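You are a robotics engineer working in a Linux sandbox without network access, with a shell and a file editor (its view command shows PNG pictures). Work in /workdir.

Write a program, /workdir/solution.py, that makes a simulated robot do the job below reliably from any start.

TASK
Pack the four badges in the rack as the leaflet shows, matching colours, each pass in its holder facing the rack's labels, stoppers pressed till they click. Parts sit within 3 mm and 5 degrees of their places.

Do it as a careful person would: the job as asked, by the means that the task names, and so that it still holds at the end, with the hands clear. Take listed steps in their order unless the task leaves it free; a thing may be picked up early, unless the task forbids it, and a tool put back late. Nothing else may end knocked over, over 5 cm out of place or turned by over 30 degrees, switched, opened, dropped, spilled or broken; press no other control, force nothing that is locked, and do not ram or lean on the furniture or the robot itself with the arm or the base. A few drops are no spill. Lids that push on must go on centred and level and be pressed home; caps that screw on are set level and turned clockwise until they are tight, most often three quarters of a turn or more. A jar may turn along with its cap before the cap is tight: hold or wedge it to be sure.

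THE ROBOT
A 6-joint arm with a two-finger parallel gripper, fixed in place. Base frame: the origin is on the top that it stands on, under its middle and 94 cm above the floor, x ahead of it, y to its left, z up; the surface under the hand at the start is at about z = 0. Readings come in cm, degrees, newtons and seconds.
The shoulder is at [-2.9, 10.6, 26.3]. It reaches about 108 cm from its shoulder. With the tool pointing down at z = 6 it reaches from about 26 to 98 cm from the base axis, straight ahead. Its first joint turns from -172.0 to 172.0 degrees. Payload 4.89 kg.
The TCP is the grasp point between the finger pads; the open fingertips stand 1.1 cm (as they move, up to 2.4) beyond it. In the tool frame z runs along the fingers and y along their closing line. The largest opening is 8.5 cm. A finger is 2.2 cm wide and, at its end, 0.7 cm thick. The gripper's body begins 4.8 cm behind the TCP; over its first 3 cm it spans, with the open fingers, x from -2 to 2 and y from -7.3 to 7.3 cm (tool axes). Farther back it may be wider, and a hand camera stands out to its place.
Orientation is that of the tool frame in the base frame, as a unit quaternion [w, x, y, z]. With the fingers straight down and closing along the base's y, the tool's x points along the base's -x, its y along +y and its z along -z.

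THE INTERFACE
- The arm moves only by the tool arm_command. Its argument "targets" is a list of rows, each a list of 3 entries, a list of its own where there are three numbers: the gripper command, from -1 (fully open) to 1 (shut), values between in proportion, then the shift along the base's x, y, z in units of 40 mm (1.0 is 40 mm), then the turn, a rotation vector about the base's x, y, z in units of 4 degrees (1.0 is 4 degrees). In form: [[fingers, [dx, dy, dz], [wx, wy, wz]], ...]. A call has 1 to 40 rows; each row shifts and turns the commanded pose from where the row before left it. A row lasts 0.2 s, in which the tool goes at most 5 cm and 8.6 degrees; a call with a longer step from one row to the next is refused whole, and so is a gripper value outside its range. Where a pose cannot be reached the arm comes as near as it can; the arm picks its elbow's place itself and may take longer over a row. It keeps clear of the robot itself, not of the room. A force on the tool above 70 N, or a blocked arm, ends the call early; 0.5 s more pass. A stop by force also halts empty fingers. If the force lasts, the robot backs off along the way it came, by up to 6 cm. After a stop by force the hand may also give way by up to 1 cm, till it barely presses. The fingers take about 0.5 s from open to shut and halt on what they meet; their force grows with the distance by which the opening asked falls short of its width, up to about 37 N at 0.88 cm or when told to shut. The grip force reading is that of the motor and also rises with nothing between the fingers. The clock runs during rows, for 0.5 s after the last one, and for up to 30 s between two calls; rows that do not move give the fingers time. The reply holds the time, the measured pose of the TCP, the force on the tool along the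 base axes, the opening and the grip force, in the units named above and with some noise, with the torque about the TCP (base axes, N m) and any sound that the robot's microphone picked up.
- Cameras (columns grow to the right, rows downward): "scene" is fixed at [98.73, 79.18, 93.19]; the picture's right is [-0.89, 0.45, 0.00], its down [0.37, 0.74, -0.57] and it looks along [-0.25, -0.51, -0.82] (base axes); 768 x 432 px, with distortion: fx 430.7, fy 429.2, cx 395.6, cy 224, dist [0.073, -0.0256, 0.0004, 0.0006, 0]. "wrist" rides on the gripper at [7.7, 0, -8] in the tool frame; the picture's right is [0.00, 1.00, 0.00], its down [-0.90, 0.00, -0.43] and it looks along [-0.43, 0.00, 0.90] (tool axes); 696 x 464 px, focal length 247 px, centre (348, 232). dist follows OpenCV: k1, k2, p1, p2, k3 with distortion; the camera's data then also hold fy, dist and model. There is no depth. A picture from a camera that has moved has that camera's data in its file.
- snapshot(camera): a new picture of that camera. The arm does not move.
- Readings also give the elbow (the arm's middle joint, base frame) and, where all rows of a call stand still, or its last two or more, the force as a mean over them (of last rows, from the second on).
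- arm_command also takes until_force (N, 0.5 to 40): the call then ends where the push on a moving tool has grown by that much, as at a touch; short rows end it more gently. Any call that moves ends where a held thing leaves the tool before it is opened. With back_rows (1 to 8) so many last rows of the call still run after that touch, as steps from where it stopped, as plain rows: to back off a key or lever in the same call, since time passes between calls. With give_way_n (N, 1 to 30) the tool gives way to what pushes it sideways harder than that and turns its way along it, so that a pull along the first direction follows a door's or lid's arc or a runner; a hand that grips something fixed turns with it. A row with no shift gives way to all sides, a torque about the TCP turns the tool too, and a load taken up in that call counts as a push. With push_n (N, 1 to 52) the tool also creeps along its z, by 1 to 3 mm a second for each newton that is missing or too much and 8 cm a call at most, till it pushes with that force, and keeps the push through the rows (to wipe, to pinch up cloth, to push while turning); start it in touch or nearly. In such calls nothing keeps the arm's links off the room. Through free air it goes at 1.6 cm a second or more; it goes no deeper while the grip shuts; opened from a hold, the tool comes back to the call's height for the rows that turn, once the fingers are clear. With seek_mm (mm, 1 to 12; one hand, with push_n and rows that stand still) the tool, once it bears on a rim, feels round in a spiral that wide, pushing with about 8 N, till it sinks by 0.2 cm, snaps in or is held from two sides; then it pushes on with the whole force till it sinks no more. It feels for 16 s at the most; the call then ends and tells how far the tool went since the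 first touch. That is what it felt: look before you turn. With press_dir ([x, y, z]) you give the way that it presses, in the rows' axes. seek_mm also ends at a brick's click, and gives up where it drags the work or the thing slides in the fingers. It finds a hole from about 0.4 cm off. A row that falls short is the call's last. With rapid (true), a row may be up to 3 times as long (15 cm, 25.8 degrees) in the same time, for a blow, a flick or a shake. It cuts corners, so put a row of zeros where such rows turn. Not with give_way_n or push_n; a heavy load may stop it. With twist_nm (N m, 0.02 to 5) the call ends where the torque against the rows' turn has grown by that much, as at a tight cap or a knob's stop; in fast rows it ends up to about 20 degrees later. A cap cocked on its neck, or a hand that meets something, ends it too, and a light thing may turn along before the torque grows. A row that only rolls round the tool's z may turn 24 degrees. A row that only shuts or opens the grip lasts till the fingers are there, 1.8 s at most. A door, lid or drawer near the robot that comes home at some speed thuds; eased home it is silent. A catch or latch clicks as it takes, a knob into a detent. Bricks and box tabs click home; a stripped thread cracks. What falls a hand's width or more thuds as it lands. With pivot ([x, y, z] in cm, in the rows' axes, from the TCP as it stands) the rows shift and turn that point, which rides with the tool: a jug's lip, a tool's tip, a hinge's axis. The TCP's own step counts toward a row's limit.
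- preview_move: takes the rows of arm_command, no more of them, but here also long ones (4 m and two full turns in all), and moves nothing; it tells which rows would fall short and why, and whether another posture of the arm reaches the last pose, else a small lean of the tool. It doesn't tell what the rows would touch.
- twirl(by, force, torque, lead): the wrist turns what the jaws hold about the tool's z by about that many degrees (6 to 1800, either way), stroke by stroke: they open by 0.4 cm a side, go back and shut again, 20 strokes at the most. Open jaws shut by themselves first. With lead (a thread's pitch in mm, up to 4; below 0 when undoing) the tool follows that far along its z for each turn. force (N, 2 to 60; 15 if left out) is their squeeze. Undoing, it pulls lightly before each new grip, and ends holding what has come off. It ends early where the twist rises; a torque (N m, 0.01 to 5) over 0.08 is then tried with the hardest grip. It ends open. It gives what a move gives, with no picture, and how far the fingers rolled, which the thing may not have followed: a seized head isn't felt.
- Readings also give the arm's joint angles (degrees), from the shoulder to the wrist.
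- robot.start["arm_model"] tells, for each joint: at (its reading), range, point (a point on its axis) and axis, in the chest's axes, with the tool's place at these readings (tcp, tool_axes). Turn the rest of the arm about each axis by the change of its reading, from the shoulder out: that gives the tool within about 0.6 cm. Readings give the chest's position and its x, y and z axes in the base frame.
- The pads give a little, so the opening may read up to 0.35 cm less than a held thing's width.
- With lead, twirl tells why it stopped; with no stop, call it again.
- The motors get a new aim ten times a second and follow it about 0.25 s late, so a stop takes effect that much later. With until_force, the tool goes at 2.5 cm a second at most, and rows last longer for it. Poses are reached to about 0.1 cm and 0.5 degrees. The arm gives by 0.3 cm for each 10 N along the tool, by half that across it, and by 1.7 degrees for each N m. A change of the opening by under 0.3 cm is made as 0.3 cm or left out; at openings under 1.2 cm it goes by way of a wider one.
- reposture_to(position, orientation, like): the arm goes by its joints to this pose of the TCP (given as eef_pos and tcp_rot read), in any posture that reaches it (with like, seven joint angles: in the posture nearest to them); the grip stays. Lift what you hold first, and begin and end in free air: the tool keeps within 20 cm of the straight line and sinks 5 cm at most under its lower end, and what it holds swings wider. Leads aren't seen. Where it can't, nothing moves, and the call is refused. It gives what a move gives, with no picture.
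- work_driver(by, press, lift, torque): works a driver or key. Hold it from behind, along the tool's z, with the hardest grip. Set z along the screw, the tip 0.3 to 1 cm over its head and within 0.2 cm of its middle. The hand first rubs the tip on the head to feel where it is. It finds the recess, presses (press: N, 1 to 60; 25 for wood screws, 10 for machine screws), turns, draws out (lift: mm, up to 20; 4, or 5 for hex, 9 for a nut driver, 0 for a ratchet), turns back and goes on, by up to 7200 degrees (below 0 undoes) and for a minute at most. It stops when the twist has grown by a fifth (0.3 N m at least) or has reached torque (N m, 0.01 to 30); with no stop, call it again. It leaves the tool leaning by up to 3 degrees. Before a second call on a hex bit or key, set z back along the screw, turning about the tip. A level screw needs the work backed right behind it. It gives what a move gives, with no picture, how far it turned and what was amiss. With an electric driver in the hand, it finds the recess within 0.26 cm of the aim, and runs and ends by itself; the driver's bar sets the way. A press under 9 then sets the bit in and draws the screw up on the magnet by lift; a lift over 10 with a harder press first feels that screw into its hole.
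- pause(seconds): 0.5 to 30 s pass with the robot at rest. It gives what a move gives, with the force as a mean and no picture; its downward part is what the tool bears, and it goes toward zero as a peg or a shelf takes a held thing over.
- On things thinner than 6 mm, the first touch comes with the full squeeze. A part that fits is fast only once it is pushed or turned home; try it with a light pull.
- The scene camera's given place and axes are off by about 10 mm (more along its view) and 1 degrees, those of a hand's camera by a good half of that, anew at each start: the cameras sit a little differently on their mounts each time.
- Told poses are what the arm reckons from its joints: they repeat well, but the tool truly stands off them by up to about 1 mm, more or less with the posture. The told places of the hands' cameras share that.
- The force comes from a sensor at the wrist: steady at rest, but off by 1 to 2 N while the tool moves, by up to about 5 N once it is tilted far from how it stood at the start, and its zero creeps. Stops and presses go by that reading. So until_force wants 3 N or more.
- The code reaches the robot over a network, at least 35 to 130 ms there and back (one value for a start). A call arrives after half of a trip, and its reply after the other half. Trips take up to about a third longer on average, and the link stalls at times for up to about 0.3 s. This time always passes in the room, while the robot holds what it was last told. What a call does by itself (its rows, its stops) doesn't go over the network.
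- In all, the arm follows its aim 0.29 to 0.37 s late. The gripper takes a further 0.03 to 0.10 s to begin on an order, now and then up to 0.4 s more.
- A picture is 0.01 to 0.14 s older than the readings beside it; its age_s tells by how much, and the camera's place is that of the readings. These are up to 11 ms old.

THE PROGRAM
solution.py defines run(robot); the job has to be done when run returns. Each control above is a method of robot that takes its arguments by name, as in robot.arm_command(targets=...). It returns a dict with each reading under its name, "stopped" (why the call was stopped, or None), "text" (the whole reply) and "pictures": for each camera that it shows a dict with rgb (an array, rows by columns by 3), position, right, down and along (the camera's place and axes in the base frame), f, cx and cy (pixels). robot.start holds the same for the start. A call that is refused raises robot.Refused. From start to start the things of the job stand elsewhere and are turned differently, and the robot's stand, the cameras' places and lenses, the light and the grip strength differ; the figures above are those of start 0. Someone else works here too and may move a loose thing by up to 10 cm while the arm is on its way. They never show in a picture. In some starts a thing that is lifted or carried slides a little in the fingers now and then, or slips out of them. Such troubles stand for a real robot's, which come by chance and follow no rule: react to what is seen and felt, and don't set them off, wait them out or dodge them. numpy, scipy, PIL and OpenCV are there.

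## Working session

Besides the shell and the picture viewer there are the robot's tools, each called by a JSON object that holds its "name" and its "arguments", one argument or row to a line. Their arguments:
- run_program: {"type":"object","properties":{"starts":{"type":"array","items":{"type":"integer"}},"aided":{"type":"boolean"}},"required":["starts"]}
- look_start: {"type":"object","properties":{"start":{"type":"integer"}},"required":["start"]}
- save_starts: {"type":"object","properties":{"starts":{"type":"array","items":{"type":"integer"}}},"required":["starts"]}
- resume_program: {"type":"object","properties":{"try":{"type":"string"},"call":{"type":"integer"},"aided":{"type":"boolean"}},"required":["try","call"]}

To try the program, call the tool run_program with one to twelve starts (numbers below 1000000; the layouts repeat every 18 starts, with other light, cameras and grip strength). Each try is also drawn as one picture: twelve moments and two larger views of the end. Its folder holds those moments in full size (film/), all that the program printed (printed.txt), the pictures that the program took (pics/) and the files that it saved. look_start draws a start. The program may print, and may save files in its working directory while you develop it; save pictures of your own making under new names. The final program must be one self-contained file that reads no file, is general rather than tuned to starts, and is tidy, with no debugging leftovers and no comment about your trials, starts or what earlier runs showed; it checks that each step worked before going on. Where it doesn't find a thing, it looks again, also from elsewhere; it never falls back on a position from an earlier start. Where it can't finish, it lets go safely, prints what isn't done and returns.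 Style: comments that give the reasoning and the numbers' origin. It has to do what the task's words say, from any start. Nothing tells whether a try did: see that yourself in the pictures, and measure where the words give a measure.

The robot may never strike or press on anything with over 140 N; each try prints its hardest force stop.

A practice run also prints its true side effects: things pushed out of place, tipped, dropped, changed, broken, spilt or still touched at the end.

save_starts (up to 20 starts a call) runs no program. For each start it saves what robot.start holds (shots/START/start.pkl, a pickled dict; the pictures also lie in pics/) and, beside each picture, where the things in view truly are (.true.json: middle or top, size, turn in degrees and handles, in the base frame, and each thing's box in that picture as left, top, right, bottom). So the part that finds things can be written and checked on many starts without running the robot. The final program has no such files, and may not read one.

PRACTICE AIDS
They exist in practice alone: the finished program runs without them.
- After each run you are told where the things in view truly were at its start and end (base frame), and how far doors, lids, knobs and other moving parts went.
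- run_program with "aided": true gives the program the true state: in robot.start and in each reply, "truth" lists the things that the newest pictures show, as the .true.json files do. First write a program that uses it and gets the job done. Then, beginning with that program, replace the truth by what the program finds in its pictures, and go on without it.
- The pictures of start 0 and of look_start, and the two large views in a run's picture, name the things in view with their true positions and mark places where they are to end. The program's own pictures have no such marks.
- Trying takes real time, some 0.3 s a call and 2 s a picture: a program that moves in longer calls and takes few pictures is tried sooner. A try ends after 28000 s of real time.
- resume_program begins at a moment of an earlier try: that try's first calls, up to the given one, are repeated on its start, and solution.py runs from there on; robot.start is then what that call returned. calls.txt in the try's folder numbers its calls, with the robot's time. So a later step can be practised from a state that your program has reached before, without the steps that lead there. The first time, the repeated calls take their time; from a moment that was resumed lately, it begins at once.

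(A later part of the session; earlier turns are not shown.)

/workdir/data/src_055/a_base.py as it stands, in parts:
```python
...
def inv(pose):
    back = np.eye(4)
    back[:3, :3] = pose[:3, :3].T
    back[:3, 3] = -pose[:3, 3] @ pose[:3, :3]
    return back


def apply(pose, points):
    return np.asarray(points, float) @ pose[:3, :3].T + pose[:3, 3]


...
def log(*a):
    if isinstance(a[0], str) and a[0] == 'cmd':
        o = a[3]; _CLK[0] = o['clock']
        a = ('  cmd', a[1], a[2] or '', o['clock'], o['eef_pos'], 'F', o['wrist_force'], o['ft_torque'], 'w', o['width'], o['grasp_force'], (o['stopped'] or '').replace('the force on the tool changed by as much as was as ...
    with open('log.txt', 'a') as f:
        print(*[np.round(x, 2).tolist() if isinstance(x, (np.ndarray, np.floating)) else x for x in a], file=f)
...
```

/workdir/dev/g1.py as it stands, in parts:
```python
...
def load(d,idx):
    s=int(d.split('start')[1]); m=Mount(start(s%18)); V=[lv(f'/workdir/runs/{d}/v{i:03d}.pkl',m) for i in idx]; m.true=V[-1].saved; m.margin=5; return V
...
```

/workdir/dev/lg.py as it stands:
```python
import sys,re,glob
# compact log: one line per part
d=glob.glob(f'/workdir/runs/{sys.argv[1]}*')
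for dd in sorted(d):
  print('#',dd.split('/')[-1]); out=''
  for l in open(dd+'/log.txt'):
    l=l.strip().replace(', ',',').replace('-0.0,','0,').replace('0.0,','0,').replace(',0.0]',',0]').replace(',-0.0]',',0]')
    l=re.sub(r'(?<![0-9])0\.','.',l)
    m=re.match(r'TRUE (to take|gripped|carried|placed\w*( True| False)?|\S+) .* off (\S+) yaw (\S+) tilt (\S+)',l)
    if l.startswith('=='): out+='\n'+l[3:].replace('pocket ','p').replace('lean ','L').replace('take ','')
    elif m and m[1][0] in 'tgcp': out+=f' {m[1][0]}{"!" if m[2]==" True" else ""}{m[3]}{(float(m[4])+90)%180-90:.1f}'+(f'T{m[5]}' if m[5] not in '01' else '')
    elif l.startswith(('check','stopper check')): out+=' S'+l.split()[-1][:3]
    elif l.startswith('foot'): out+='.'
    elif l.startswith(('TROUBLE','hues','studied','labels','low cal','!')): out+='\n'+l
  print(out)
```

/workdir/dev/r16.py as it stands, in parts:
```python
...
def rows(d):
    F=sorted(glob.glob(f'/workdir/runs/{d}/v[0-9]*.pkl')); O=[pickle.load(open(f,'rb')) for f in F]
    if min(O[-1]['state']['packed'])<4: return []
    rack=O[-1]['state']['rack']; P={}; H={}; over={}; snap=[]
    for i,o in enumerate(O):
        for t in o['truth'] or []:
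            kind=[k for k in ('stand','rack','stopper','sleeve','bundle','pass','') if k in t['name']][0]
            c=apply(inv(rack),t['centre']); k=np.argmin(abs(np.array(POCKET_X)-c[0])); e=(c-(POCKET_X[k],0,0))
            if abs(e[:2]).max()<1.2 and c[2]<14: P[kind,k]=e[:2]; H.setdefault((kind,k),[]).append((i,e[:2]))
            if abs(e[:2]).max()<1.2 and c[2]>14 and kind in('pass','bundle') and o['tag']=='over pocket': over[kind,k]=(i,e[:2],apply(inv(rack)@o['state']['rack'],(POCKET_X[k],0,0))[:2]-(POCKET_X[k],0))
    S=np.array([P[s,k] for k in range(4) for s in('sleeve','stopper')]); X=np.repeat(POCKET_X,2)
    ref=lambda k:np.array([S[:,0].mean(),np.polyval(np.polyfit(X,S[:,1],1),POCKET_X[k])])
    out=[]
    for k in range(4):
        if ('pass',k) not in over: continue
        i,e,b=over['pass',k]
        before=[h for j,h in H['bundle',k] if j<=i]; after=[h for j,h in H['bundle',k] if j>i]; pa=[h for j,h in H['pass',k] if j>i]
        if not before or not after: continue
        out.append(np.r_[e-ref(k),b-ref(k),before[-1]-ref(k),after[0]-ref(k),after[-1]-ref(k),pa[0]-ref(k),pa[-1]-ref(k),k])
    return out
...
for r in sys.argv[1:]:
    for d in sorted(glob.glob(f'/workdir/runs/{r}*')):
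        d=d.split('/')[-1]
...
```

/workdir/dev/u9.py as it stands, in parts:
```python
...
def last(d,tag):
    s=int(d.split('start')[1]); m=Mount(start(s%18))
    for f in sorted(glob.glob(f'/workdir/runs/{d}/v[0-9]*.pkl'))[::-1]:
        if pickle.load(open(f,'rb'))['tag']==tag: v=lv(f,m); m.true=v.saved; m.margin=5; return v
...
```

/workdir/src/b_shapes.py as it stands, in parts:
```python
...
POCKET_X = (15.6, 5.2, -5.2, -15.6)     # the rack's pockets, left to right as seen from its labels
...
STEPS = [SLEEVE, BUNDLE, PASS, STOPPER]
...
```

```bash
cd /workdir; cat src/c_vision.py
```

```text
# --------------------------------------------------------------------------------- seeing

def finger_tip(opening):
    """How far the fingertips stand beyond the TCP: they swing on 5.7 cm links."""
    return np.sqrt(5.715 ** 2 - (opening / 2 - 0.49) ** 2) - 3.3 + 0.1 * opening / 8.5


def hand_blocks(opening):
    """The gripper in the tool frame: pad, finger, links and palm of each side, and a box opposite the camera."""
    tip, y = finger_tip(opening), opening / 2
    side = [((-1.1, y, tip - 3.75), (1.1, y + 0.7, tip)),
            ((-1.35, y + 0.4, tip - 6.0), (1.35, y + 1.5, tip - 1.3)),
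            ((-1.35, y + 0.4, tip - 6.0), (1.35, y + 3.0, tip - 4.0)),
            ((-2.0, y - 0.3, tip - 8.0), (2.0, y + 3.3, tip - 4.9)),
            ((-2.0, 0.0, -9.0), (2.0, 5.8 + 0.3 * y, -4.8))]
    mirrored = [((a[0], -b[1], a[2]), (b[0], -a[1], b[2])) for a, b in side]
    return np.array(side + mirrored + [((-5.4, -1.8, -11.9), (-2.0, 1.8, -8.2))])


def corners_of(low, high):
    return np.array(list(itertools.product(*zip(low, high))))


class Mount:
    """Where the wrist camera sits on the tool: as the robot tells it, and as measured."""

    def __init__(self, start):
        picture, model = start["pictures"]["wrist"], start["arm_model"]
        tool = pose_of(np.add(model["tcp"], start["chest position"]), model["tool_axes"])
        self.told = inv(tool) @ camera_pose(picture)
        # One reading's turn is rough; the camera's axes on the tool are known to be these.
        self.told[:3, :3] = (turn(y=-25.45) @ turn(z=90))[:3, :3]
        self.true = self.told.copy()
        self.margin = 30                # px kept clear round the gripper until it is calibrated


def camera_pose(picture):
    return pose_of(picture["position"], [picture["right"], picture["down"], picture["along"]])


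class View:
    """A wrist picture, with the tool's pose and the opening at which it was taken."""

    def __init__(self, picture, opening, mount):
        self.rgb, self.opening, self.mount = picture["rgb"], opening, mount
        self.tool = camera_pose(picture) @ inv(mount.told)
        self.f = picture["f"]
        self.centre = np.array([picture["cx"], picture["cy"]]) - 0.5    # pixel middles are whole
        # The square root evens out the grain between light and dark.
        self.image = cv2.GaussianBlur(np.sqrt(self.rgb.astype(np.float32) + 4), (0, 0), 0.6)
        rows = cv2.blur(self.image, (1, 5))
        self.grain = float(np.median(np.linalg.norm(np.diff(rows[::3], axis=1), axis=2)))
        self._free = None

    @property
    def camera(self):
        return self.tool @ self.mount.true

    def pixels(self, in_camera):
        return in_camera[..., :2] / np.maximum(in_camera[..., 2:], 0.5) * self.f + self.centre

    def project(self, points):
        return self.pixels(apply(inv(self.camera), points))

    @property
    def free(self):
        """1 where the picture shows the room and not the gripper."""
        if self._free is None or self._free[0] != self.mount.margin:
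            mask = np.zeros(self.rgb.shape[:2], np.uint8)
            for low, high in hand_blocks(self.opening):
                uv = self.pixels(apply(inv(self.mount.true), corners_of(low, high)))
                cv2.fillConvexPoly(mask, cv2.convexHull(np.round(uv).astype(np.int32)), 1)
            mask = cv2.distanceTransform(1 - mask, cv2.DIST_L2, 3) > self.mount.margin
            mask[:4] = mask[-4:] = mask[:, :4] = mask[:, -4:] = False
            self._free = self.mount.margin, mask.astype(np.uint8)
        return self._free[1]

    def in_sight(self, points, hiders):
        """Which points are hidden from the camera by none of the (pose, blocks)."""
        seen = np.ones(len(points), bool)
        for pose, blocks in hiders:
            if len(blocks) and seen.any():
                back = inv(pose)
                seen[seen] = ~blocked(apply(back, points[seen]), apply(back, self.camera[:3, 3]), blocks)
        return seen

    def shows(self, points, hiders=()):
        """Which points lie in the picture, hidden neither by the gripper nor by the hiders."""
        in_camera = apply(inv(self.camera), points)
        u, v = np.round(self.pixels(in_camera)).astype(int).T
        rows, columns = self.free.shape
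        seen = (in_camera[:, 2] > 2) & (self.free[v.clip(0, rows - 1), u.clip(0, columns - 1)] > 0)
        seen[seen] = self.in_sight(points[seen], hiders)
        return seen

    def colours(self, points):
        return sample(self.image, self.project(points)[None])[0] ** 2

    def white(self):
        """The table's colour: that of the picture's lighter part."""
        colours = self.image[::4, ::4][self.free[::4, ::4] > 0] ** 2
        return np.median(colours[colours.sum(1) >= np.percentile(colours.sum(1), 50)], 0)

    def edges(self):
        """Each pixel's edge as its strength, 0 to 1, times the cosine and sine of twice its direction."""
        edges = doubled_slopes(self.image, 0.05 + self.grain)
        return cv2.GaussianBlur(np.dstack([edges.real, edges.imag]), (0, 0), 1.0) * self.free[..., None]

    def wood(self):
        """0 to 1.  Wood's log(red / green) lies about 0.2 above that of the table and the floor."""
        warm = cv2.GaussianBlur(2 * np.log(self.image[..., 0] / self.image[..., 1]), (0, 0), 1)
        return np.clip((warm - np.median(warm[self.free > 0]) - 0.06) / 0.07, 0, 1)

    def by_wood(self):
        return cv2.dilate(self.wood, np.ones((5, 5)))


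def sample(image, uv, how=cv2.INTER_LINEAR):
    uv = uv.astype(np.float32)
    return cv2.remap(image, uv[..., 0], uv[..., 1], how, borderMode=cv2.BORDER_REPLICATE)


def doubled_slopes(image, faint):
    """exp(2i * direction) of the image's slope, fading out where that is under faint."""
    slope = cv2.Sobel(image, -1, 1, 0, scale=1 / 8) + 1j * cv2.Sobel(image, -1, 0, 1, scale=1 / 8)
    doubled = (slope ** 2).sum(2)
    return doubled / (np.abs(doubled) + faint ** 2)


def blocked(points, eye, blocks):
    """Whether the sight lines from the points to the eye pass through any of the blocks."""
    rays = eye - points
    rays[np.abs(rays) < 1e-9] = 1e-9
    blocks = np.asarray(blocks, float)
    a = (blocks[:, 0] + 0.03 - points[:, None]) / rays[:, None]
    b = (blocks[:, 1] - 0.03 - points[:, None]) / rays[:, None]
    enter, leave = np.minimum(a, b).max(2), np.maximum(a, b).min(2)
    return ((leave > enter) & (leave > 0) & (enter < 1)).any(1)


def nearest_edges(view, uv, tangent, reach):
    """For each pixel the normal, the way along it to the likeliest edge, and a weight, 0 to 1."""
    normal = np.c_[-tangent[:, 1], tangent[:, 0]]
    steps = np.arange(-reach - 1, reach + 1.01, 0.5)
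    across = uv[:, None] + normal[:, None] * steps[:, None]
    profile = sum(sample(view.image, across + k * tangent[:, None], cv2.INTER_CUBIC) for k in range(-2, 3)) / 5
    slope, steps = np.linalg.norm(profile[:, 2:] - profile[:, :-2], axis=2), steps[1:-1]
    middle = slope[:, 1:-1]
    merit = middle * np.exp(-0.5 * (steps[1:-1] / (0.6 * reach)) ** 2)
    merit *= (middle >= slope[:, 2:]) & (middle > slope[:, :-2])
    row, best = np.arange(len(uv)), merit.argmax(1) + 1
    a, b, c = (slope[row, best + k] for k in (-1, 0, 1))
    offset = steps[best] + 0.25 * (a - c) / np.minimum(a - 2 * b + c, -1e-6)
    weight = np.clip((b - 2 * view.grain) / (0.15 + 2 * view.grain), 0, 1) * (merit.max(1) > 0)
    return normal, np.where(weight > 0, offset, 0), weight


Match = collections.namedtuple("Match", "view points tangents normal edge weight")


def match_edges(view, shape, pose, reach, hiders=()):
    """The shape's visible points, each with the picture's edge next to it (or None)."""
    points = apply(pose, shape.points)
    uv = view.project(points)
    along = view.project(points + 0.1 * shape.tangents @ pose[:3, :3].T) - uv
    length = np.linalg.norm(along, axis=1)
    seen = view.shows(points, [(pose, shape.blocks), *hiders]) & (length > 0.1)
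    if not seen.any():
        return None
    normal, offset, weight = nearest_edges(view, uv[seen], along[seen] / length[seen, None], reach)
    return Match(view, shape.points[seen], shape.tangents[seen], normal, uv[seen] + normal * offset[:, None], weight)


def misfit(match, pose):
    """Pixel distances from the edges, and how they change with the thing's and the camera's pose."""
    view, points, _, normal, edge, _ = match
    to_camera = inv(view.camera) @ pose
    c = apply(to_camera, points)
    pull = np.c_[normal, -(normal * c[:, :2]).sum(1) / c[:, 2]] * (view.f / c[:, 2:])
    own, degree = pull @ to_camera[:3, :3], np.pi / 180
    slopes = np.c_[own, np.cross(points, own) * degree, -pull, np.cross(pull, c) * degree]
    return ((view.pixels(c) - edge) * normal).sum(1), slopes


def settle(matches, pose, doubt, spread, moved):
    """Robust Gauss-Newton steps on the pose and, with twelve doubts, on the camera's mount too.

    doubt holds how unsure the first guess is (cm and degrees, in the thing's axes; 0 is fixed),
    spread the pixel distance at which an edge counts half, moved the corrections so far.
    """
    free = np.flatnonzero(doubt)
    stiffness = 1 / np.asarray(doubt, float)[free] ** 2
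    for _ in range(3):
        errors, slopes = (np.concatenate(part) for part in zip(*(misfit(m, pose) for m in matches)))
        weight = np.concatenate([m.weight for m in matches]) / (1 + (errors / spread) ** 2)
        slopes, change = slopes[:, free], np.zeros(12)
        change[free] = -np.linalg.solve(slopes.T @ (slopes * weight[:, None]) + np.diag(stiffness),
                                        slopes.T @ (weight * errors) + stiffness * moved[free])
        moved += change
        pose = pose @ shift(*change[:3]) @ turn(*change[3:6])
        if len(doubt) > 6:
            mount = matches[0].view.mount
            mount.true = mount.true @ shift(*change[6:9]) @ turn(*change[9:])
    return pose


ON_TABLE = (1.0, 1.0, 0, 0, 0, 5.0)     # doubts of a thing that can only slide and turn
CALIBRATION = ON_TABLE + (0.3,) * 6     # the same, and those of the camera's mount
NEAR, FAR = (3.5, 4), (13, 24)          # cm and degrees to search: for a thing left alone, and one that was moved
FOUND, SURE = 0.4, 0.55                 # the least support of a fit: where a thing is expected, and anywhere


class Fit:
    """A shape's pose refined on the edges in some views.

    support is the share of its visible points that lie on an edge: the lesser of the shares
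    along and across it, since a thing that has slid along itself still matches its long edges.
    """

    def __init__(self, views, shape, pose, doubt=ON_TABLE, reaches=(3, 2, 2), hiders=()):
        self.pose, self.support, self.matches, self.hits = pose, 0.0, [], []
        moved = np.zeros(12)
        for reach in reaches:
            matches = [m for m in (match_edges(v, shape, self.pose, reach, hiders) for v in views) if m]
            if not matches:
                return
            self.pose = settle(matches, self.pose, doubt, 0.2 * reach, moved)
        self.matches, self.hits = matches, [m.weight * (np.abs(misfit(m, self.pose)[0]) < 1) for m in matches]
        along = np.concatenate([np.abs(m.tangents[:, 0]) > 0.7 for m in matches])
        self.support = min(np.concatenate(self.hits)[part].sum() / max(part.sum(), 6) for part in (along, ~along))

    def evidence(self, wooden=True):
        """How many more points lie on an edge, and by wood, than the third or so that do so by chance.

        The few edges across count fourfold: they alone tell a rack from one that is a wall or a pocket off.
        """
        total = 0.0
        for match, hits in zip(self.matches, self.hits):
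            wood = sample(match.view.by_wood, match.edge[None])[0] if wooden else 1
            total += (hits * wood - 0.35) @ np.where(np.abs(match.tangents[:, 0]) > 0.7, 1, 4)
        return total


def edge_field(views, origin, cell, size, z, wooden, hiders):
    """The edges in the level plane z as a map: strength times exp(2i * direction)."""
    y, x = np.mgrid[:size[0], :size[1]]
    grid = np.dstack([origin[0] + cell * x, origin[1] + cell * y, np.full(size, z)])
    field, total = np.zeros(size, np.complex64), np.full(size, 1e-9, np.float32)
    for view in views:
        uv = view.project(grid)
        coarse = grid[::4, ::4]
        seen = view.shows(coarse.reshape(-1, 3), hiders).reshape(coarse.shape[:2])
        if not seen.any():
            continue
        seen = np.repeat(np.repeat(seen, 4, 0), 4, 1)[:size[0], :size[1]] & (sample(view.free, uv) > 0)
        distance = np.linalg.norm(grid - view.camera[:3, 3], axis=2)
        blur = 0.4 * cell * view.f / distance[seen].min(initial=100)
        image = sample(cv2.GaussianBlur(view.image, (0, 0), blur), uv)
        edges = doubled_slopes(image, 0.4 if wooden else 0.12)
        if wooden:
            edges *= sample(view.by_wood, uv)
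        weight = seen * (50 / distance) ** 3
        field += edges * weight
        total += weight
    return field / total


def search(views, shape, centre, radius, yaws, count, cell=0.4, wooden=False, hiders=(), showing=()):
    """The likeliest poses of a shape on the table, by correlating its level edges with the views'.

    showing tells for each view which of the shape's points it would show, where that is known.
    """
    points, tangents = shape.points, shape.tangents
    extent = np.linalg.norm(points[:, :2], axis=1).max()
    size = (cv2.getOptimalDFTSize(int(2 * (radius + extent) / cell) + 2),) * 2
    origin = np.asarray(centre[:2]) - cell * (size[0] // 2)
    heights = np.where(np.abs(tangents[:, 2]) < 1e-6, points[:, 2].round(2), np.nan)
    groups = [([view], seen) for view, seen in zip(views, showing)] or [(views, True)]
    layers = [(seen & (heights == z), fft.fft2(edge_field(group, origin, cell, size, z, wooden, hiders)))
              for group, seen in groups for z in np.unique(heights[heights >= 0])]
    best, best_yaw = np.full(size, -1.0), np.zeros(size)
    for yaw in yaws:
        column, row = np.round(apply(turn(z=yaw), points)[:, :2] / cell).astype(int).T
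        normal = -((tangents[:, 0] + 1j * tangents[:, 1]) * np.exp(1j * np.radians(yaw))) ** 2
        product = 0
        for here, spectrum in layers:
            stencil = np.zeros(size, np.complex64)
            np.add.at(stencil, (row[here], column[here]), normal[here])
            product = product + spectrum * fft.fft2(stencil).conj()
        score = fft.ifft2(product).real / max(sum(here.sum() for here, _ in layers), 1)
        best_yaw[score > best] = yaw
        best = np.maximum(best, score)
    y, x = np.mgrid[:size[0], :size[1]] * cell + origin[::-1, None, None]
    best[np.hypot(x - centre[0], y - centre[1]) > radius] = -1
    found = []
    for _ in range(count):
        at = np.unravel_index(best.argmax(), size)
        found.append((best[at], flat(x[at], y[at], best_yaw[at])))
        best[np.hypot(x - x[at], y - y[at]) < (3 * cell if showing else 2.0)] = -1
    return found


def locate(views, shape, pose, radius, spin, hiders, wooden=True):
    """The best fit of a shape within a radius and a turn of a pose; hiders(pose) tells what hides it.

    Edges side by side trap a fit that starts 0.3 cm off, so it starts from several likely places,
    and again from all round the best of them.
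    """
    def best(guesses, *fits):
        return max([*fits, *(Fit(views, shape, guess, hiders=hiders(guess)) for guess in guesses)],
                   key=lambda fit: fit.evidence(wooden) * (0.5 + fit.support))

    cell = 0.15 if radius < 5 else 0.3
    yaws = yaw_of(pose) + np.arange(-spin, spin + 0.1, 6 * cell)
    showing = [view.in_sight(apply(pose, shape.points), [(pose, shape.blocks), *hiders(pose)]) for view in views]
    likely = search(views, shape, pose[:2, 3], radius, yaws, 6, cell, wooden, showing=showing)
    fit = best([pose] + [guess for _, guess in likely])
    for hop in (0.5, 0.25):
        fit = best((fit.pose @ shift(x, y) for x, y in itertools.product((0, -hop, hop), repeat=2)), fit)
    return fit


def relocate(views, shape, pose, hiders):
    """The best fit of a wooden shape that is only roughly known, or that someone may have moved."""
    return locate(views, shape, locate(views, shape, pose, *FAR, hiders).pose, *NEAR, hiders)


def confirm(views, shape, pose, hiders):
    """The pose of a wooden shape, slightly corrected, if the views bear it out; None if they leave a doubt."""
    fit = Fit(views, shape, pose, (0.08, 0.08, 0, 0, 0, 0.5), hiders=hiders(pose))
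    rival = max(locate(views, shape, pose, *reach, hiders).evidence() for reach in (NEAR, FAR))
    log('check', xyy(inv(pose) @ fit.pose), round(fit.evidence()), round(fit.evidence() / max(rival, 30), 2))  #DBG
    # Once the thing has moved by a wall's thickness or more, its old place keeps little over half the evidence.
    return fit.pose if fit.evidence() > 0.65 * max(rival, 30) else None


def wood_map(views, origin, cell, size):
    """The wood that the views show, from above, at about the height of the rack's walls."""
    y, x = np.mgrid[:size[0], :size[1]]
    grid = np.dstack([origin[0] + cell * x, origin[1] + cell * y, np.full(size, 2.5)])
    wood, total = np.zeros(size, np.float32), np.full(size, 1e-9, np.float32)
    for view in views:
        in_camera = apply(inv(view.camera), grid)
        uv = view.pixels(in_camera)
        steepness = view.camera[2, 3] / np.linalg.norm(in_camera, axis=2)
        weight = (in_camera[..., 2] > 2) * sample(view.free, uv, cv2.INTER_NEAREST) * steepness ** 8
        wood += weight * sample(view.wood, uv)
        total += weight
    return wood / total


def rough_rack(views):
    """(score, pose) of the rack, as the only bar of wood 42 cm long with bare table round it.

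    A whole rack scores over 0.9 from above and over 0.55 from afar; other wood, seen from afar, up to 0.75.
    """
    origin, cell = (-40, -110), 0.6
    wood = wood_map(views, origin, cell, (366, 260))
    y, x = np.mgrid[-43:44, -43:44] * cell
    best, pose = 0.0, None
    for yaw in range(0, 180, 3):
        along, across = np.abs(apply(turn(z=-yaw), np.dstack([x, y, 0 * x]))[..., :2]).transpose(2, 0, 1)
        bar = (along < 21) & (across < 2.2)
        ring = (along < 24) & (across < 7) & ((along > 22) | (across > 4.5))
        score = cv2.filter2D(wood, -1, (bar / bar.sum() - ring / ring.sum()).astype(np.float32))
        row, column = np.unravel_index(score.argmax(), score.shape)
        if score[row, column] > best:
            best, pose = score[row, column], flat(origin[0] + cell * column, origin[1] + cell * row, yaw)
    return best, pose


def fit_leaflet(views, pose):
    board = pose @ LEAFLET_LEAN, [block(0, -0.3, 20, 0.2, 1, 29)]   # from behind it hides its own lines
    return Fit(views, LEAFLET, pose, (2, 2, 0, 0, 0, 3), (6, 4, 3, 2), [board])


def fit_mount(views, rack, hiders=()):
    """The joint fit of the rack's pose and the camera's mount.

    Edges side by side trap it as well, most of all along the camera's view, so it starts again from all round.
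    """
    def attempt(seat, pose):
        mount.true = seat
        return Fit(views, RACK, pose, CALIBRATION, (4, 3, 2, 2), hiders), mount.true

    mount = views[0].mount
    fit, seat = attempt(mount.true, rack)
    for hop in (0.8, 0.4):
        hops = [shift(*way * hop * side) for way in (*np.eye(3), 2 * UP) for side in (-1, 1)]
        # The first fit stands unless another is clearly better.
        fit, seat = max([(fit, seat), *(attempt(step @ seat, fit.pose) for step in hops)],
                        key=lambda other: other[0].support + 0.02 * (other[0] is fit))
    mount.true = seat
    return fit


def calibrate(views, rack, leeway):
    """Measures the camera's mount on the rack, seen with the hand turned in different ways.

    Each view first finds the rack by itself, within leeway of the given pose; then one rack pose
    and one mount have to explain the edges of all of them.  Returns that joint fit.
    """
    matches = []
    for view in views:
        if view.shows(apply(rack, RACK.points)).mean() > 0.4:
            (_, pose), = search([view], RACK, rack[:2, 3], leeway, yaw_of(rack) + np.arange(-5, 6), 1, wooden=True)
            fit = Fit([view], RACK, pose, (1, 1, 1, 0, 0, 3), (4, 3, 2))
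            if fit.support > 0.4:
                matches += fit.matches
    if len(matches) < 2:
        raise Trouble("the rack shows in too few pictures to calibrate the camera")
    moved = np.zeros(12)
    for spread in (20, 4, 1):
        rack = settle(matches, rack, CALIBRATION, spread, moved)
    views[0].mount.margin = 5
    return fit_mount([match.view for match in matches], rack)


def squarely(views, pose, points, normal, hiders):
    """The views of a flat patch on a thing, as (view, weight, points, which show); a close look weighs about 1."""
    points, normal = apply(pose, points), pose[:3, :3] @ normal
    for view in views:
        sight = view.camera[:3, 3] - points.reshape(-1, 3).mean(0)
        distance = np.linalg.norm(sight)
        seen = view.shows(points.reshape(-1, 3), hiders).reshape(points.shape[:-1])
        if seen.mean() > 0.6 and sight @ normal > 0.28 * distance:
            yield view, sight @ normal / distance * (35 / distance) ** 3, points, seen


def tint(views, pose, points, normal, hiders):
    """The colour of a flat patch against the table's, as (weight, log ratios) for each view of it."""
    return [(weight, np.log(np.median(view.colours(points[seen]), 0) / view.white))
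            for view, weight, points, seen in squarely(views, pose, points, normal, hiders)]


def pattern(views, pose, lines, hiders):
    """How much the log colour varies along some lines on a face, as (weight, spread) for each full view of it."""
    return [(weight, np.log([view.colours(line) for line in points]).std(1).mean())
            for view, weight, points, seen in squarely(views, pose, lines, (0, 1, 0), hiders) if seen.all()]
```

```bash
cd /workdir/dev; cat > r17.py <<'E'
import pickle,numpy as np
A,N=pickle.load(open('/workdir/data/r16.pkl','rb')); N=np.array(N)
np.set_printoptions(precision=2,suppress=True,linewidth=200)
for d in sorted(set(N)):
    a=A[N==d]; print(d[4:],'belief',a[:,2],'over',a[:,0],'after',a[:,6],'final',a[:,8])
E
python r17.py
```

```text
start101 belief [-0.07 -0.08 -0.08 -0.07] over [0.03 0.03 0.04 0.04] after [0.03 0.03 0.04 0.18] final [0.03 0.03 0.11 0.11]
start102 belief [0.05 0.05 0.04 0.07] over [0.02 0.03 0.03 0.03] after [0.02 0.03 0.03 0.03] final [ 0.02  0.13 -0.07  0.03]
start104 belief [-0.04 -0.04 -0.05 -0.06] over [-0.01 -0.   -0.14 -0.13] after [-0.01 -0.07 -0.14 -0.13] final [-0.01 -0.   -0.07 -0.06]
start105 belief [0.01 0.06 0.06 0.08] over [0.05 0.15 0.05 0.05] after [ 0.05 -0.05  0.05  0.15] final [ 0.05 -0.05  0.05  0.15]
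start106 belief [0.09 0.13 0.08 0.17] over [0.05 0.05 0.05 0.05] after [-0.05 -0.05 -0.05 -0.05] final [-0.05 -0.05 -0.05 -0.05]
start107 belief [-0.07 -0.04 -0.02  0.01] over [ 0.03 -0.07  0.02  0.13] after [-0.07 -0.08  0.03  0.03] final [-0.07 -0.08  0.03  0.03]
start85 belief [0.06 0.1  0.1  0.1 ] over [-0.  -0.  -0.  -0.1] after [ 0.   0.  -0.1 -0.1] final [-0.1 -0.1 -0.1 -0. ]
start109 belief [0.   0.02 0.02 0.04] over [-0.05 -0.05  0.05 -0.05] after [-0.05 -0.05 -0.05 -0.25] final [-0.05 -0.05 -0.05 -0.35]
start110 belief [-0.01 -0.02  0.02 -0.02] over [-0.03 -0.09 -0.02 -0.01] after [-0.03 -0.02  0.06 -0.08] final [-0.03 -0.02 -0.01  0.06]
start111 belief [0.05 0.03 0.03 0.01] over [ 0.03 -0.07 -0.07 -0.07] after [-0.08 -0.07 -0.07 -0.07] final [ 0.03 -0.07 -0.07 -0.07]
start113 belief [0.09 0.15 0.06 0.15] over [0.13 0.14 0.07 0.15] after [0.06 0.07 0.07 0.08] final [-0.01 -0.    0.    0.08]
start115 belief [0.11 0.2  0.11 0.14] over [-0.06  0.09  0.02  0.1 ] after [-0.06 -0.06  0.02 -0.04] final [-0.06  0.09  0.16  0.03]
start116 belief [0.04 0.01 0.02 0.02] over [0.1 0.  0.  0. ] after [0.  0.1 0.  0. ] final [0.1 0.1 0.  0. ]
start117 belief [0.02 0.06 0.05 0.11] over [0.04 0.12 0.13 0.13] after [-0.03 -0.02  0.06  0.06] final [-0.03 -0.09  0.06  0.06]
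start119 belief [-0.02 -0.02 -0.04  0.04] over [0.01 0.09 0.02 0.03] after [ 0.01 -0.13 -0.05 -0.04] final [ 0.01 -0.06 -0.05 -0.19]
start120 belief [-0.   -0.03 -0.04 -0.02] over [-0.   0.  -0.1  0. ] after [-0.1 -0.1 -0.1 -0.1] final [ 0.  -0.2 -0.2 -0.2]
start121 belief [-0.01 -0.01 -0.01 -0.02] over [ 0.05 -0.05  0.05 -0.05] after [-0.05 -0.05  0.05 -0.05] final [ 0.05 -0.15  0.05  0.05]
start122 belief [-0.05 -0.11 -0.08 -0.07] over [ 0.06 -0.    0.    0.01] after [-0.08 -0.    0.   -0.13] final [ 0.06 -0.    0.07 -0.06]
start123 belief [0.04 0.07 0.04 0.05] over [-0.  0. -0. -0.] after [-0. -0.  0.  0.] final [-0.  -0.  -0.  -0.1]
start124 belief [-0.07 -0.05 -0.06 -0.04] over [-0.05 -0.05 -0.05 -0.05] after [-0.15 -0.15 -0.05 -0.15] final [-0.15 -0.15 -0.05 -0.15]
start125 belief [0.04 0.03 0.05 0.08] over [0.02 0.12 0.03 0.03] after [-0.08  0.02 -0.07  0.03] final [-0.08  0.02 -0.17  0.03]
start126 belief [-0.02 -0.02 -0.01  0.01] over [-0.05 -0.05  0.05  0.05] after [ 0.05 -0.05  0.05 -0.05] final [ 0.05 -0.05  0.15  0.05]
start127 belief [ 0.    0.02 -0.01  0.04] over [-0.   0.1 -0.   0. ] after [-0.  -0.   0.1 -0.1] final [ 0.   0.1  0.1 -0.1]
start129 belief [-0.12 -0.06 -0.09 -0.1 ] over [ 0. -0. -0. -0.] after [ 0.  -0.1  0.  -0.1] final [-0.  -0.1 -0.  -0.1]
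start131 belief [0.06 0.08 0.03 0.06] over [ 0.1   0.1  -0.03  0.04] after [0.03 0.03 0.04 0.04] final [-0.11 -0.04  0.04 -0.1 ]
start142 belief [0.02 0.02 0.03 0.04] over [-0.  0.  0.  0.] after [-0.   0.  -0.1  0. ] final [-0.  -0.  -0.1 -0.1]
start143 belief [-0.58 -0.58  0.09  0.11] over [-0.55 -0.55  0.15  0.05] after [-0.15 -0.25  0.05 -0.05] final [-0.25 -0.35 -0.05 -0.25]
start144 belief [0.07 0.08 0.08 0.09] over [-0.   0.1  0.1  0. ] after [-0. -0. -0. -0.] final [-0.  -0.  -0.  -0.1]
start146 belief [-0.    0.    0.01  0.01] over [-0.03 -0.02 -0.09 -0.01] after [-0.1  -0.02 -0.09 -0.01] final [-0.03 -0.02 -0.16 -0.01]
start149 belief [-0.03 -0.02 -0.01 -0.01] over [ 0.04 -0.02 -0.01 -0.01] after [-0.03 -0.02  0.06  0.06] final [-0.1  -0.02 -0.09 -0.01]
start151 belief [-0.11 -0.07 -0.11 -0.12] over [-0.01 -0.   -0.07  0.01] after [-0.01 -0.07  0.   -0.06] final [ 0.06 -0.    0.07 -0.06]
start153 belief [0.04 0.08 0.04 0.04] over [-0.04  0.1   0.04 -0.03] after [ 0.03  0.03 -0.03  0.04] final [ 0.03  0.03 -0.03  0.04]
start157 belief [0.03 0.03 0.05 0.01] over [ 0.  -0.1 -0.  -0.1] after [-0.  -0.  -0.  -0.1] final [ 0.  -0.   0.  -0.1]
start158 belief [-0.11 -0.13 -0.12 -0.14] over [-0.04 -0.18 -0.03 -0.1 ] after [-0.04 -0.25  0.04 -0.17] final [-0.04 -0.32  0.11 -0.1 ]
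start163 belief [-0.03  0.   -0.01  0.05] over [ 0. -0. -0. -0.] after [-0.1 -0.1 -0.1 -0.1] final [ 0.  -0.1 -0.1 -0. ]
start166 belief [-0.08 -0.1  -0.08 -0.1 ] over [-0.1 -0.1 -0.1 -0.1] after [-0.2 -0.1 -0.1 -0.1] final [-0.1 -0.1 -0.1 -0.1]
```

```bash
cd /workdir/dev; cat > r18.py <<'E'
from g1 import *
import collections
D=collections.defaultdict(list)
def rows(d):
    F=sorted(glob.glob(f'/workdir/runs/{d}/v[0-9]*.pkl')); O=[pickle.load(open(f,'rb')) for f in F]
    if min(O[-1]['state']['packed'])<4: return []
    rack=O[-1]['state']['rack']; last={}
    for i,o in enumerate(O):
        pk=list(o['state']['packed'])
        for t in o['truth'] or []:
            kind=[k for k in ('stand','rack','stopper','sleeve','bundle','pass','') if k in t['name']][0]
            c=apply(inv(rack),t['centre']); k=np.argmin(abs(np.array(POCKET_X)-c[0])); e=(c-(POCKET_X[k],0,0))
            if kind=='rack': k=-1; e=c
            if abs(e[:2]).max()<1.2 and c[2]<14:
                if (kind,k) in last:
                    e0,pk0=last[kind,k]; ch=[(j,pk[j]) for j in range(4) if pk[j]!=pk0[j]]
                    if len(ch)==0: D[kind,'none'].append(e[:2]-e0)
                    if len(ch)==1 and sum(pk)-sum(pk0)==1: D[kind,('own ' if ch[0][0]==k else 'other ')+STEPS[ch[0][1]-1].name].append(e[:2]-e0)
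                last[kind,k]=e[:2],pk
for r in sys.argv[1:]:
    for d in sorted(glob.glob(f'/workdir/runs/{r}*')):
        try: rows(d.split('/')[-1])
        except Exception as e: print(d,repr(e))
for k in sorted(D): A=np.array(D[k]); print(k,len(A),A.mean(0).round(3),abs(A).mean(0).round(3))
E
python r18.py 040 044 052 055
```

```text
('bundle', 'none') 5594 [0. 0.] [0. 0.]
('bundle', 'other bundle') 216 [-0.  0.] [0. 0.]
('bundle', 'other pass') 432 [ 0. -0.] [0. 0.]
('bundle', 'other stopper') 432 [0. 0.] [0. 0.]
('bundle', 'own pass') 144 [-0.04 -0.01] [0.14 0.03]
('bundle', 'own stopper') 144 [-0.    0.01] [0.04 0.03]
('pass', 'none') 3145 [0. 0.] [0. 0.]
('pass', 'other pass') 216 [-0. -0.] [0. 0.]
('pass', 'other stopper') 432 [-0. -0.] [0. 0.]
('pass', 'own stopper') 144 [-0.    0.01] [0.04 0.04]
('sleeve', 'none') 7988 [0. 0.] [0. 0.]
('sleeve', 'other bundle') 432 [0. 0.] [0. 0.]
('sleeve', 'other pass') 432 [-0.  0.] [0. 0.]
('sleeve', 'other sleeve') 216 [0. 0.] [0. 0.]
('sleeve', 'other stopper') 432 [-0.  0.] [0. 0.]
('sleeve', 'own bundle') 144 [ 0. -0.] [0.01 0.  ]
('sleeve', 'own pass') 144 [ 0. -0.] [0. 0.]
('sleeve', 'own stopper') 144 [-0.    0.01] [0.04 0.03]
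('stopper', 'none') 1115 [0. 0.] [0. 0.]
('stopper', 'other stopper') 216 [0. 0.] [0. 0.]
```

```bash
cd /workdir; python - <<'E'
import re,glob,numpy as np,collections
D=collections.defaultdict(list)
for f in sorted(glob.glob('runs/05[25]*/log.txt')):
    for l in open(f):
        m=re.match(r'\s*TRUE (to take|gripped|carried|placed\w*(?: True| False)?) (.*?) off \[(.*?)\] yaw (\S+) tilt (\S+)',l)
        if m:
            kind=[k for k in ('stopper','sleeve','bundle','pass','') if k in m[2]][0]
            D[kind,m[1]].append([float(x) for x in re.split('[, ]+',m[3].strip())])
for k in sorted(D): A=np.array(D[k]); print(k,len(A),np.median(A,0).round(3),(1.48*np.median(abs(A-np.median(A,0)),0)).round(3),abs(A).max(0))
E
sed -n 1,150p src/b_shapes.py
```

```text
('bundle', 'carried') 110 [0.   0.16 0.01] [0.074 0.044 0.03 ] [0.21 0.26 0.71]
('bundle', 'gripped') 96 [-0.01  0.14  0.  ] [0.074 0.03  0.   ] [0.19 0.23 0.  ]
('bundle', 'placed False') 92 [-0.025  0.065  0.   ] [0.2   0.052 0.   ] [0.91 6.32 6.1 ]
('bundle', 'to take') 96 [-0.01  0.    0.  ] [0.074 0.059 0.   ] [0.18 0.25 0.  ]
('pass', 'carried') 93 [ 0.    0.01 -0.01] [0.059 0.044 0.03 ] [0.12 0.11 0.63]
('pass', 'gripped') 94 [0.01 0.   0.02] [0.044 0.059 0.   ] [0.14 0.13 0.13]
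('pass', 'placed False') 91 [-0.01  0.05  0.02] [0.059 0.059 0.   ] [1.11 3.59 4.88]
('pass', 'to take') 97 [ 0.01 -0.1   0.02] [0.059 0.104 0.   ] [0.15 0.28 0.02]
('sleeve', 'carried') 99 [0.   0.01 0.01] [0.074 0.044 0.03 ] [0.15 0.15 0.6 ]
('sleeve', 'gripped') 96 [-0.01  0.02  0.  ] [0.059 0.044 0.   ] [0.12 0.14 0.  ]
('sleeve', 'placed False') 96 [-0.01 -0.01  0.  ] [0.059 0.03  0.   ] [0.19 0.23 0.  ]
('sleeve', 'to take') 96 [0.   0.02 0.  ] [0.059 0.059 0.   ] [0.18 0.16 0.  ]
('stopper', 'carried') 95 [-0.02  0.   -0.01] [0.044 0.03  0.03 ] [0.29 0.1  0.24]
('stopper', 'gripped') 92 [-0.02   0.005  0.05 ] [0.059 0.037 0.   ] [0.9  2.5  0.05]
('stopper', 'placed False') 1 [0.04 0.26 0.05] [0. 0. 0.] [0.04 0.26 0.05]
('stopper', 'placed True') 85 [-0.01 -0.03  0.05] [0.074 0.044 0.   ] [0.63 0.33 0.05]
('stopper', 'to take') 96 [-0.01   0.015  0.05 ] [0.044 0.037 0.   ] [0.29 0.23 0.05]

# --------------------------------------------------------------------------------- shapes

def outline(x, y, half_x, half_y, z):
    """The four edges of a level rectangle."""
    corners = [(x + a * half_x, y + b * half_y, z) for a, b in ((-1, -1), (1, -1), (1, 1), (-1, 1))]
    return list(zip(corners, corners[1:] + corners[:1]))


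def face_outline(half_x, y, z0, z1):
    """The four edges of an upright rectangle: foot, side, top, side."""
    corners = [(-half_x, y, z0), (half_x, y, z0), (half_x, y, z1), (-half_x, y, z1)]
    return list(zip(corners, corners[1:] + corners[:1]))


def block(x, y, half_x, half_y, z0, z1):
    return (x - half_x, y - half_y, z0), (x + half_x, y + half_y, z1)


def filled(blocks, spacing):
    """Points all through the blocks."""
    return np.array([p for low, high in blocks for p in itertools.product(
        *(np.linspace(a, b, 1 + int(np.ceil(abs(b - a) / spacing))) for a, b in zip(low, high)))])


def walls(x, y, outer, inner, top):
    """The four walls of a pocket, as blocks."""
    (a, b), (c, d) = outer, inner
    return ([block(x, y + s * (b + d) / 2, a, (b - d) / 2, 0, top) for s in (-1, 1)]
            + [block(x + s * (a + c) / 2, y, (a - c) / 2, b, 0, top) for s in (-1, 1)])


class Shape:
    """The edges that a thing shows, as points with tangents, and the blocks that hide them."""

    def __init__(self, edges, blocks=(), spacing=0.5):
        points, tangents = [], []
        for start, end in np.array(edges, float):
            length = np.linalg.norm(end - start)
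            count = max(1, int(length / spacing))
            points += [start + (end - start) * (k + 1) / (count + 1) for k in range(count)]
            tangents += [(end - start) / length] * count
        self.points, self.tangents = np.array(points), np.array(tangents)
        self.blocks = np.array(blocks, float).reshape(-1, 2, 3)


# All sizes below were measured by fitting these outlines to calibrated close-ups of the kit.
POCKET_X = (15.6, 5.2, -5.2, -15.6)     # the rack's pockets, left to right as seen from its labels


def rack_shape(labelled):
    edges, blocks = outline(0, 0, 21.2, 3.2, 1.2), [block(0, 0, 21.2, 3.2, -1, 1.2)]
    for x in POCKET_X:
        edges += outline(x, 0, 4.9, 1.745, 4.0) + outline(x, 0, 4.25, 1.1, 3.75)
        blocks += walls(x, 0, (4.9, 1.745), (4.25, 1.1), 3.75)
        for end in (x - 4, x + 4) if labelled else ():      # each pocket has a label on its wall and one before it
            edges += [((end, 1.76, 1.5), (end, 1.76, 3.7)), ((end, 1.9, 1.21), (end, 3.0, 1.21))]
    return Shape(edges, blocks)


def leaflet_shape():
    """The board's outline and its long printed lines."""
    lines = [((-21, 0), (21, 0)), ((-21, 30), (21, 30)), ((-21, 0), (-21, 30)), ((21, 0), (21, 30)),
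             ((-20, 26.8), (20, 26.8)), ((-20, 13.6), (20, 13.6)),
             ((-20, 7.35), (-6.4, 7.35)), ((-20, 5.3), (-6.4, 5.3))]
    return Shape([apply(LEAFLET_LEAN, [(x, 0, z) for x, z in line]) for line in lines], spacing=1.0)


def patch(half_x, y, z0, z1):
    """Level rows of points all over an upright rectangle on a thing's face."""
    x, z = np.meshgrid(np.linspace(-half_x, half_x, 12), np.linspace(z0, z1, 12))
    return np.dstack([x, np.full_like(x, y), z])


# How a thing is gripped: the height of its top, how far below that the fingertips go, the
# opening to come with, and the width that the gripper then reads.
Hold = collections.namedtuple("Hold", "top depth opening width")


class Kind:
    """One sort of part: its half width, half thickness and height, and how it is gripped."""

    def __init__(self, name, size, hold):
        self.name, self.size, self.hold = name, size, Hold(size[2], *hold)
        self.body = block(0, 0, *size[:2], 0, size[2])
        self.opaque = [self.body]       # the blocks that hide what lies behind it


class Slotted(Kind):
    """A sort of part that comes upright in a stand with four slots (all widths are halves)."""

    def __init__(self, name, size, hold, opaque, slot, outer, inner, top):
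        super().__init__(name, size, hold)
        self.top = top
        self.opaque = [block(0, 0, *b) for b in opaque]     # these allow for its leaning either way in its slot
        self.base = (slot[0] + outer[0] + 0.25, slot[1] + outer[1] + 0.85)
        self.slots = [(a * slot[0], b * slot[1]) for a in (-1, 1) for b in (-1, 1)]
        edges, blocks = outline(0, 0, *self.base, 1.0), [block(0, 0, *self.base, -1, 1.0)]
        for x, y in self.slots:
            edges += outline(x, y, *outer, top) + outline(x, y, *inner, top)
            blocks += walls(x, y, outer, inner, top)
        self.stand = Shape(edges, blocks)
        # The stand is pulled by an empty slot: by its outer wall if a finger fits in, else by both walls.
        thickness = outer[1] - inner[1] if inner[1] > 1 else 2 * outer[1]
        self.handle, self.handle_offset = Hold(top, 1.3, thickness + 1.8, thickness), outer[1] - thickness / 2


LEAFLET_LEAN = shift(z=0.62) @ turn(x=30.35)
RACK, LABELLED_RACK, LEAFLET = rack_shape(False), rack_shape(True), leaflet_shape()
SLEEVE = Slotted("sleeve", (4.2, 1.05, 11.6), (2.6, 4.5, 2.1), [],
                 slot=(5.3, 3.8), outer=(4.8, 1.65), inner=(4.3, 1.15), top=2.8)
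BUNDLE = Slotted("bundle", (3.7, 0.65, 10.4), (1.9, 2.5, 0.16), [(3.8, 0.8, 0, 5.8), (3.6, 0.45, 0, 10.5)],
                 slot=(4.8, 4.2), outer=(4.1, 0.8), inner=(3.57, 0.28), top=2.8)
PASS = Slotted("pass", (2.7, 0.04, 8.56), (1.8, 2.5, 0.08), [(2.8, 0.15, 0, 4), (2.8, 0.35, 4, 8.6)],
               slot=(3.8, 3.0), outer=(3.3, 0.57), inner=(2.85, 0.12), top=3.2)
# A stopper is held by its head alone: fingertips lower than that would land on the sleeve's rim.
STOPPER = Kind("stopper", (4.2, 1.05, 1.7), (0.95, 4.0, 2.1))
STOPPER_HEAD = Shape(outline(0, 0, 4.2, 1.05, 1.7) + outline(0, 0, 4.2, 1.05, 0.6),
                     [block(0, 0, 4.2, 1.05, 0.6, 1.7)], 0.3)
STOPPER_RESTS = (0, 62, -62, 90, -90, 180)      # its rolls at rest: on plug, plug and head, side, top
SLEEVE_ENDS = Shape(outline(0, 0, 4.2, 1.05, 11.6) + outline(0, 0, 4.2, 1.05, 0.1), spacing=0.3)    # rim and floor
STEPS = [SLEEVE, BUNDLE, PASS, STOPPER]
# What shows of a part that has fallen: a sleeve's floor, rim and side seams; a holder's plate and
# the lanyard wound round it; a pass's outline; a stopper's head and the narrower plug under it.
FALLEN = {SLEEVE: Shape([edge for z in (0, 11.25, 11.6) for edge in outline(0, 0, 4.2, 1.05, z)]
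                        + face_outline(4.2, 0, 0.5, 11.1)[1::2] + face_outline(3.95, 0, 0.5, 11.1)[1::2]),
          BUNDLE: Shape(face_outline(3.5, -0.1, 0, 10.4)
                        + face_outline(3.6, 0.6, 2.8, 5.7) + face_outline(3.6, -0.6, 2.8, 5.7),
                        [block(0, -0.1, 3.5, 0.08, 0, 10.4), block(0, 0, 3.6, 0.6, 2.8, 5.7)]),
          PASS: Shape(face_outline(2.7, 0, 0, 8.56)),
          STOPPER: Shape(outline(0, 0, 4.2, 1.05, 1.7) + outline(0, 0, 4.2, 1.05, 0.6) + outline(0, 0, 3.97, 0.81, 0),
                         [block(0, 0, 4.2, 1.05, 0.6, 1.7), block(0, 0, 3.97, 0.81, 0, 0.6)], 0.3)}
# A lying part can only be gripped across its width, with the fingertips just off the table.
# That would buckle a pass.
ACROSS = {SLEEVE: Hold(1.05, 1.55, 8.5, 8.4), BUNDLE: Hold(0.65, 1.2, 8.5, 7.0), STOPPER: Hold(1.7, 1.4, 8.5, 8.4)}
RIM = 12.8                              # the top of a sleeve in the rack


def rolled(angle):
    """A stopper turned about its long middle line."""
    return shift(z=0.85) @ turn(x=angle) @ shift(z=-0.85)


def lowest(kind, pose):
    return apply(pose, FALLEN[kind].points)[:, 2].min()


def laid(place, angle):
    """A stopper that touches the table at a place, rolled by an angle."""
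    return raised(place @ rolled(angle), -lowest(STOPPER, rolled(angle)))
```

```bash
cd /workdir; for r in 040 044 052 055; do python dev/lg.py $r; done | grep '^pass' | grep -o 'S[.0-9]*\.\.\.*' | sed 's/S[0-9]*\.[0-9]*//' | sort | uniq -c; grep -h "foot" runs/055_start142/log.txt | sed -n 25,46p
```

```text
      1 ......
     63 ..........
     81 ............
      1 ................
   foot (0, 0.45, 14.8) [-0.02, 0.49, 14.82]
   foot (0, 0.45, 10.8) [-0.0, 0.48, 10.8]
   foot (0, 0.3, 10.6) [0.01, 0.39, 10.58]
   foot (0, -0.18, 10.6) [-0.05, -0.19, 10.6]
   foot (0, -0.18, 8.6) [0.02, -0.14, 8.6]
   foot (0, 0.05, 8.3) [-0.0, -0.06, 8.28]
   foot (0, 0.05, 6.290000000000001) [-0.0, -0.02, 6.34]
   foot (0.2, 0.05, 6.290000000000001) [0.22, 0.1, 6.27]
   foot (-0.2, 0.05, 6.290000000000001) [-0.11, 0.04, 6.26]
   foot (0.14, 0.05, 6.290000000000001) [0.08, 0.08, 6.27]
   foot (-0.14, 0.05, 6.290000000000001) [-0.11, 0.02, 6.26]
   foot (0, 0.05, 6.290000000000001) [-0.02, 0.05, 6.35]
   foot (0, 0.45, 14.8) [0.03, 0.46, 14.79]
   foot (0, 0.45, 10.8) [0.05, 0.48, 10.83]
   foot (0, 0.3, 10.6) [-0.11, 0.32, 10.61]
   foot (0, -0.18, 10.6) [0.11, -0.15, 10.61]
   foot (0, -0.18, 8.6) [0.06, -0.16, 8.6]
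   foot (0, 0.05, 8.3) [-0.0, 0.03, 8.31]
   foot (0, 0.05, 6.290000000000001) [-0.11, 0.01, 6.32]
   foot (0.2, 0.05, 6.290000000000001) [0.2, 0.07, 6.23]
   foot (-0.2, 0.05, 6.290000000000001) [-0.19, -0.02, 6.3]
   foot (0.14, 0.05, 6.290000000000001) [0.15, 0.06, 6.28]
```

```bash
cd /workdir; awk '/== take pass/{n++} n==1' runs/044_start109/log.txt | grep foot; python - <<'E'
import re,glob,numpy as np
R=[]
for f in sorted(glob.glob('runs/05[25]*/log.txt')):
    for l in open(f):
        m=re.match(r'\s*foot \((\S+), 0.05, (6\.\d+)\) \[(.*)\]',l)
        if m: R.append([float(m[1])]+[float(x) for x in m[3].split(',')])
R=np.array(R)
for x in sorted(set(R[:,0])): a=R[R[:,0]==x]; print(x,len(a),(a[:,1]-x).mean().round(3),(a[:,1]-x).std().round(3),abs(a[:,1]-x).max().round(2),a[:,2].mean().round(3),a[:,2].std().round(3))
E
```

```text
   foot (0, 0.45, 14.8) [0.0, 0.5, 14.79]
   foot (0, 0.45, 10.8) [-0.05, 0.43, 10.82]
   foot (0, 0.3, 10.6) [-0.05, 0.25, 10.61]
   foot (0, -0.18, 10.6) [-0.02, -0.17, 10.58]
   foot (0, -0.18, 8.6) [0.04, -0.14, 8.56]
   foot (0, 0.05, 8.3) [0.08, 0.01, 8.33]
   foot (0, 0.05, 6.290000000000001) [0.01, 0.02, 6.26]
   foot (0.12, 0.05, 6.290000000000001) [0.05, 0.05, 6.27]
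   foot (-0.12, 0.05, 6.290000000000001) [-0.08, 0.07, 6.27]
   foot (0, 0.05, 6.290000000000001) [0.02, 0.01, 6.3]
-0.2 91 0.016 0.043 0.16 0.042 0.036
-0.14 91 0.021 0.046 0.14 0.046 0.039
0.0 181 -0.006 0.04 0.16 0.053 0.035
0.14 91 -0.007 0.038 0.1 0.048 0.04
0.2 91 -0.02 0.044 0.14 0.053 0.038
0.25 1 -0.01 0.0 0.01 -0.02 0.0
```

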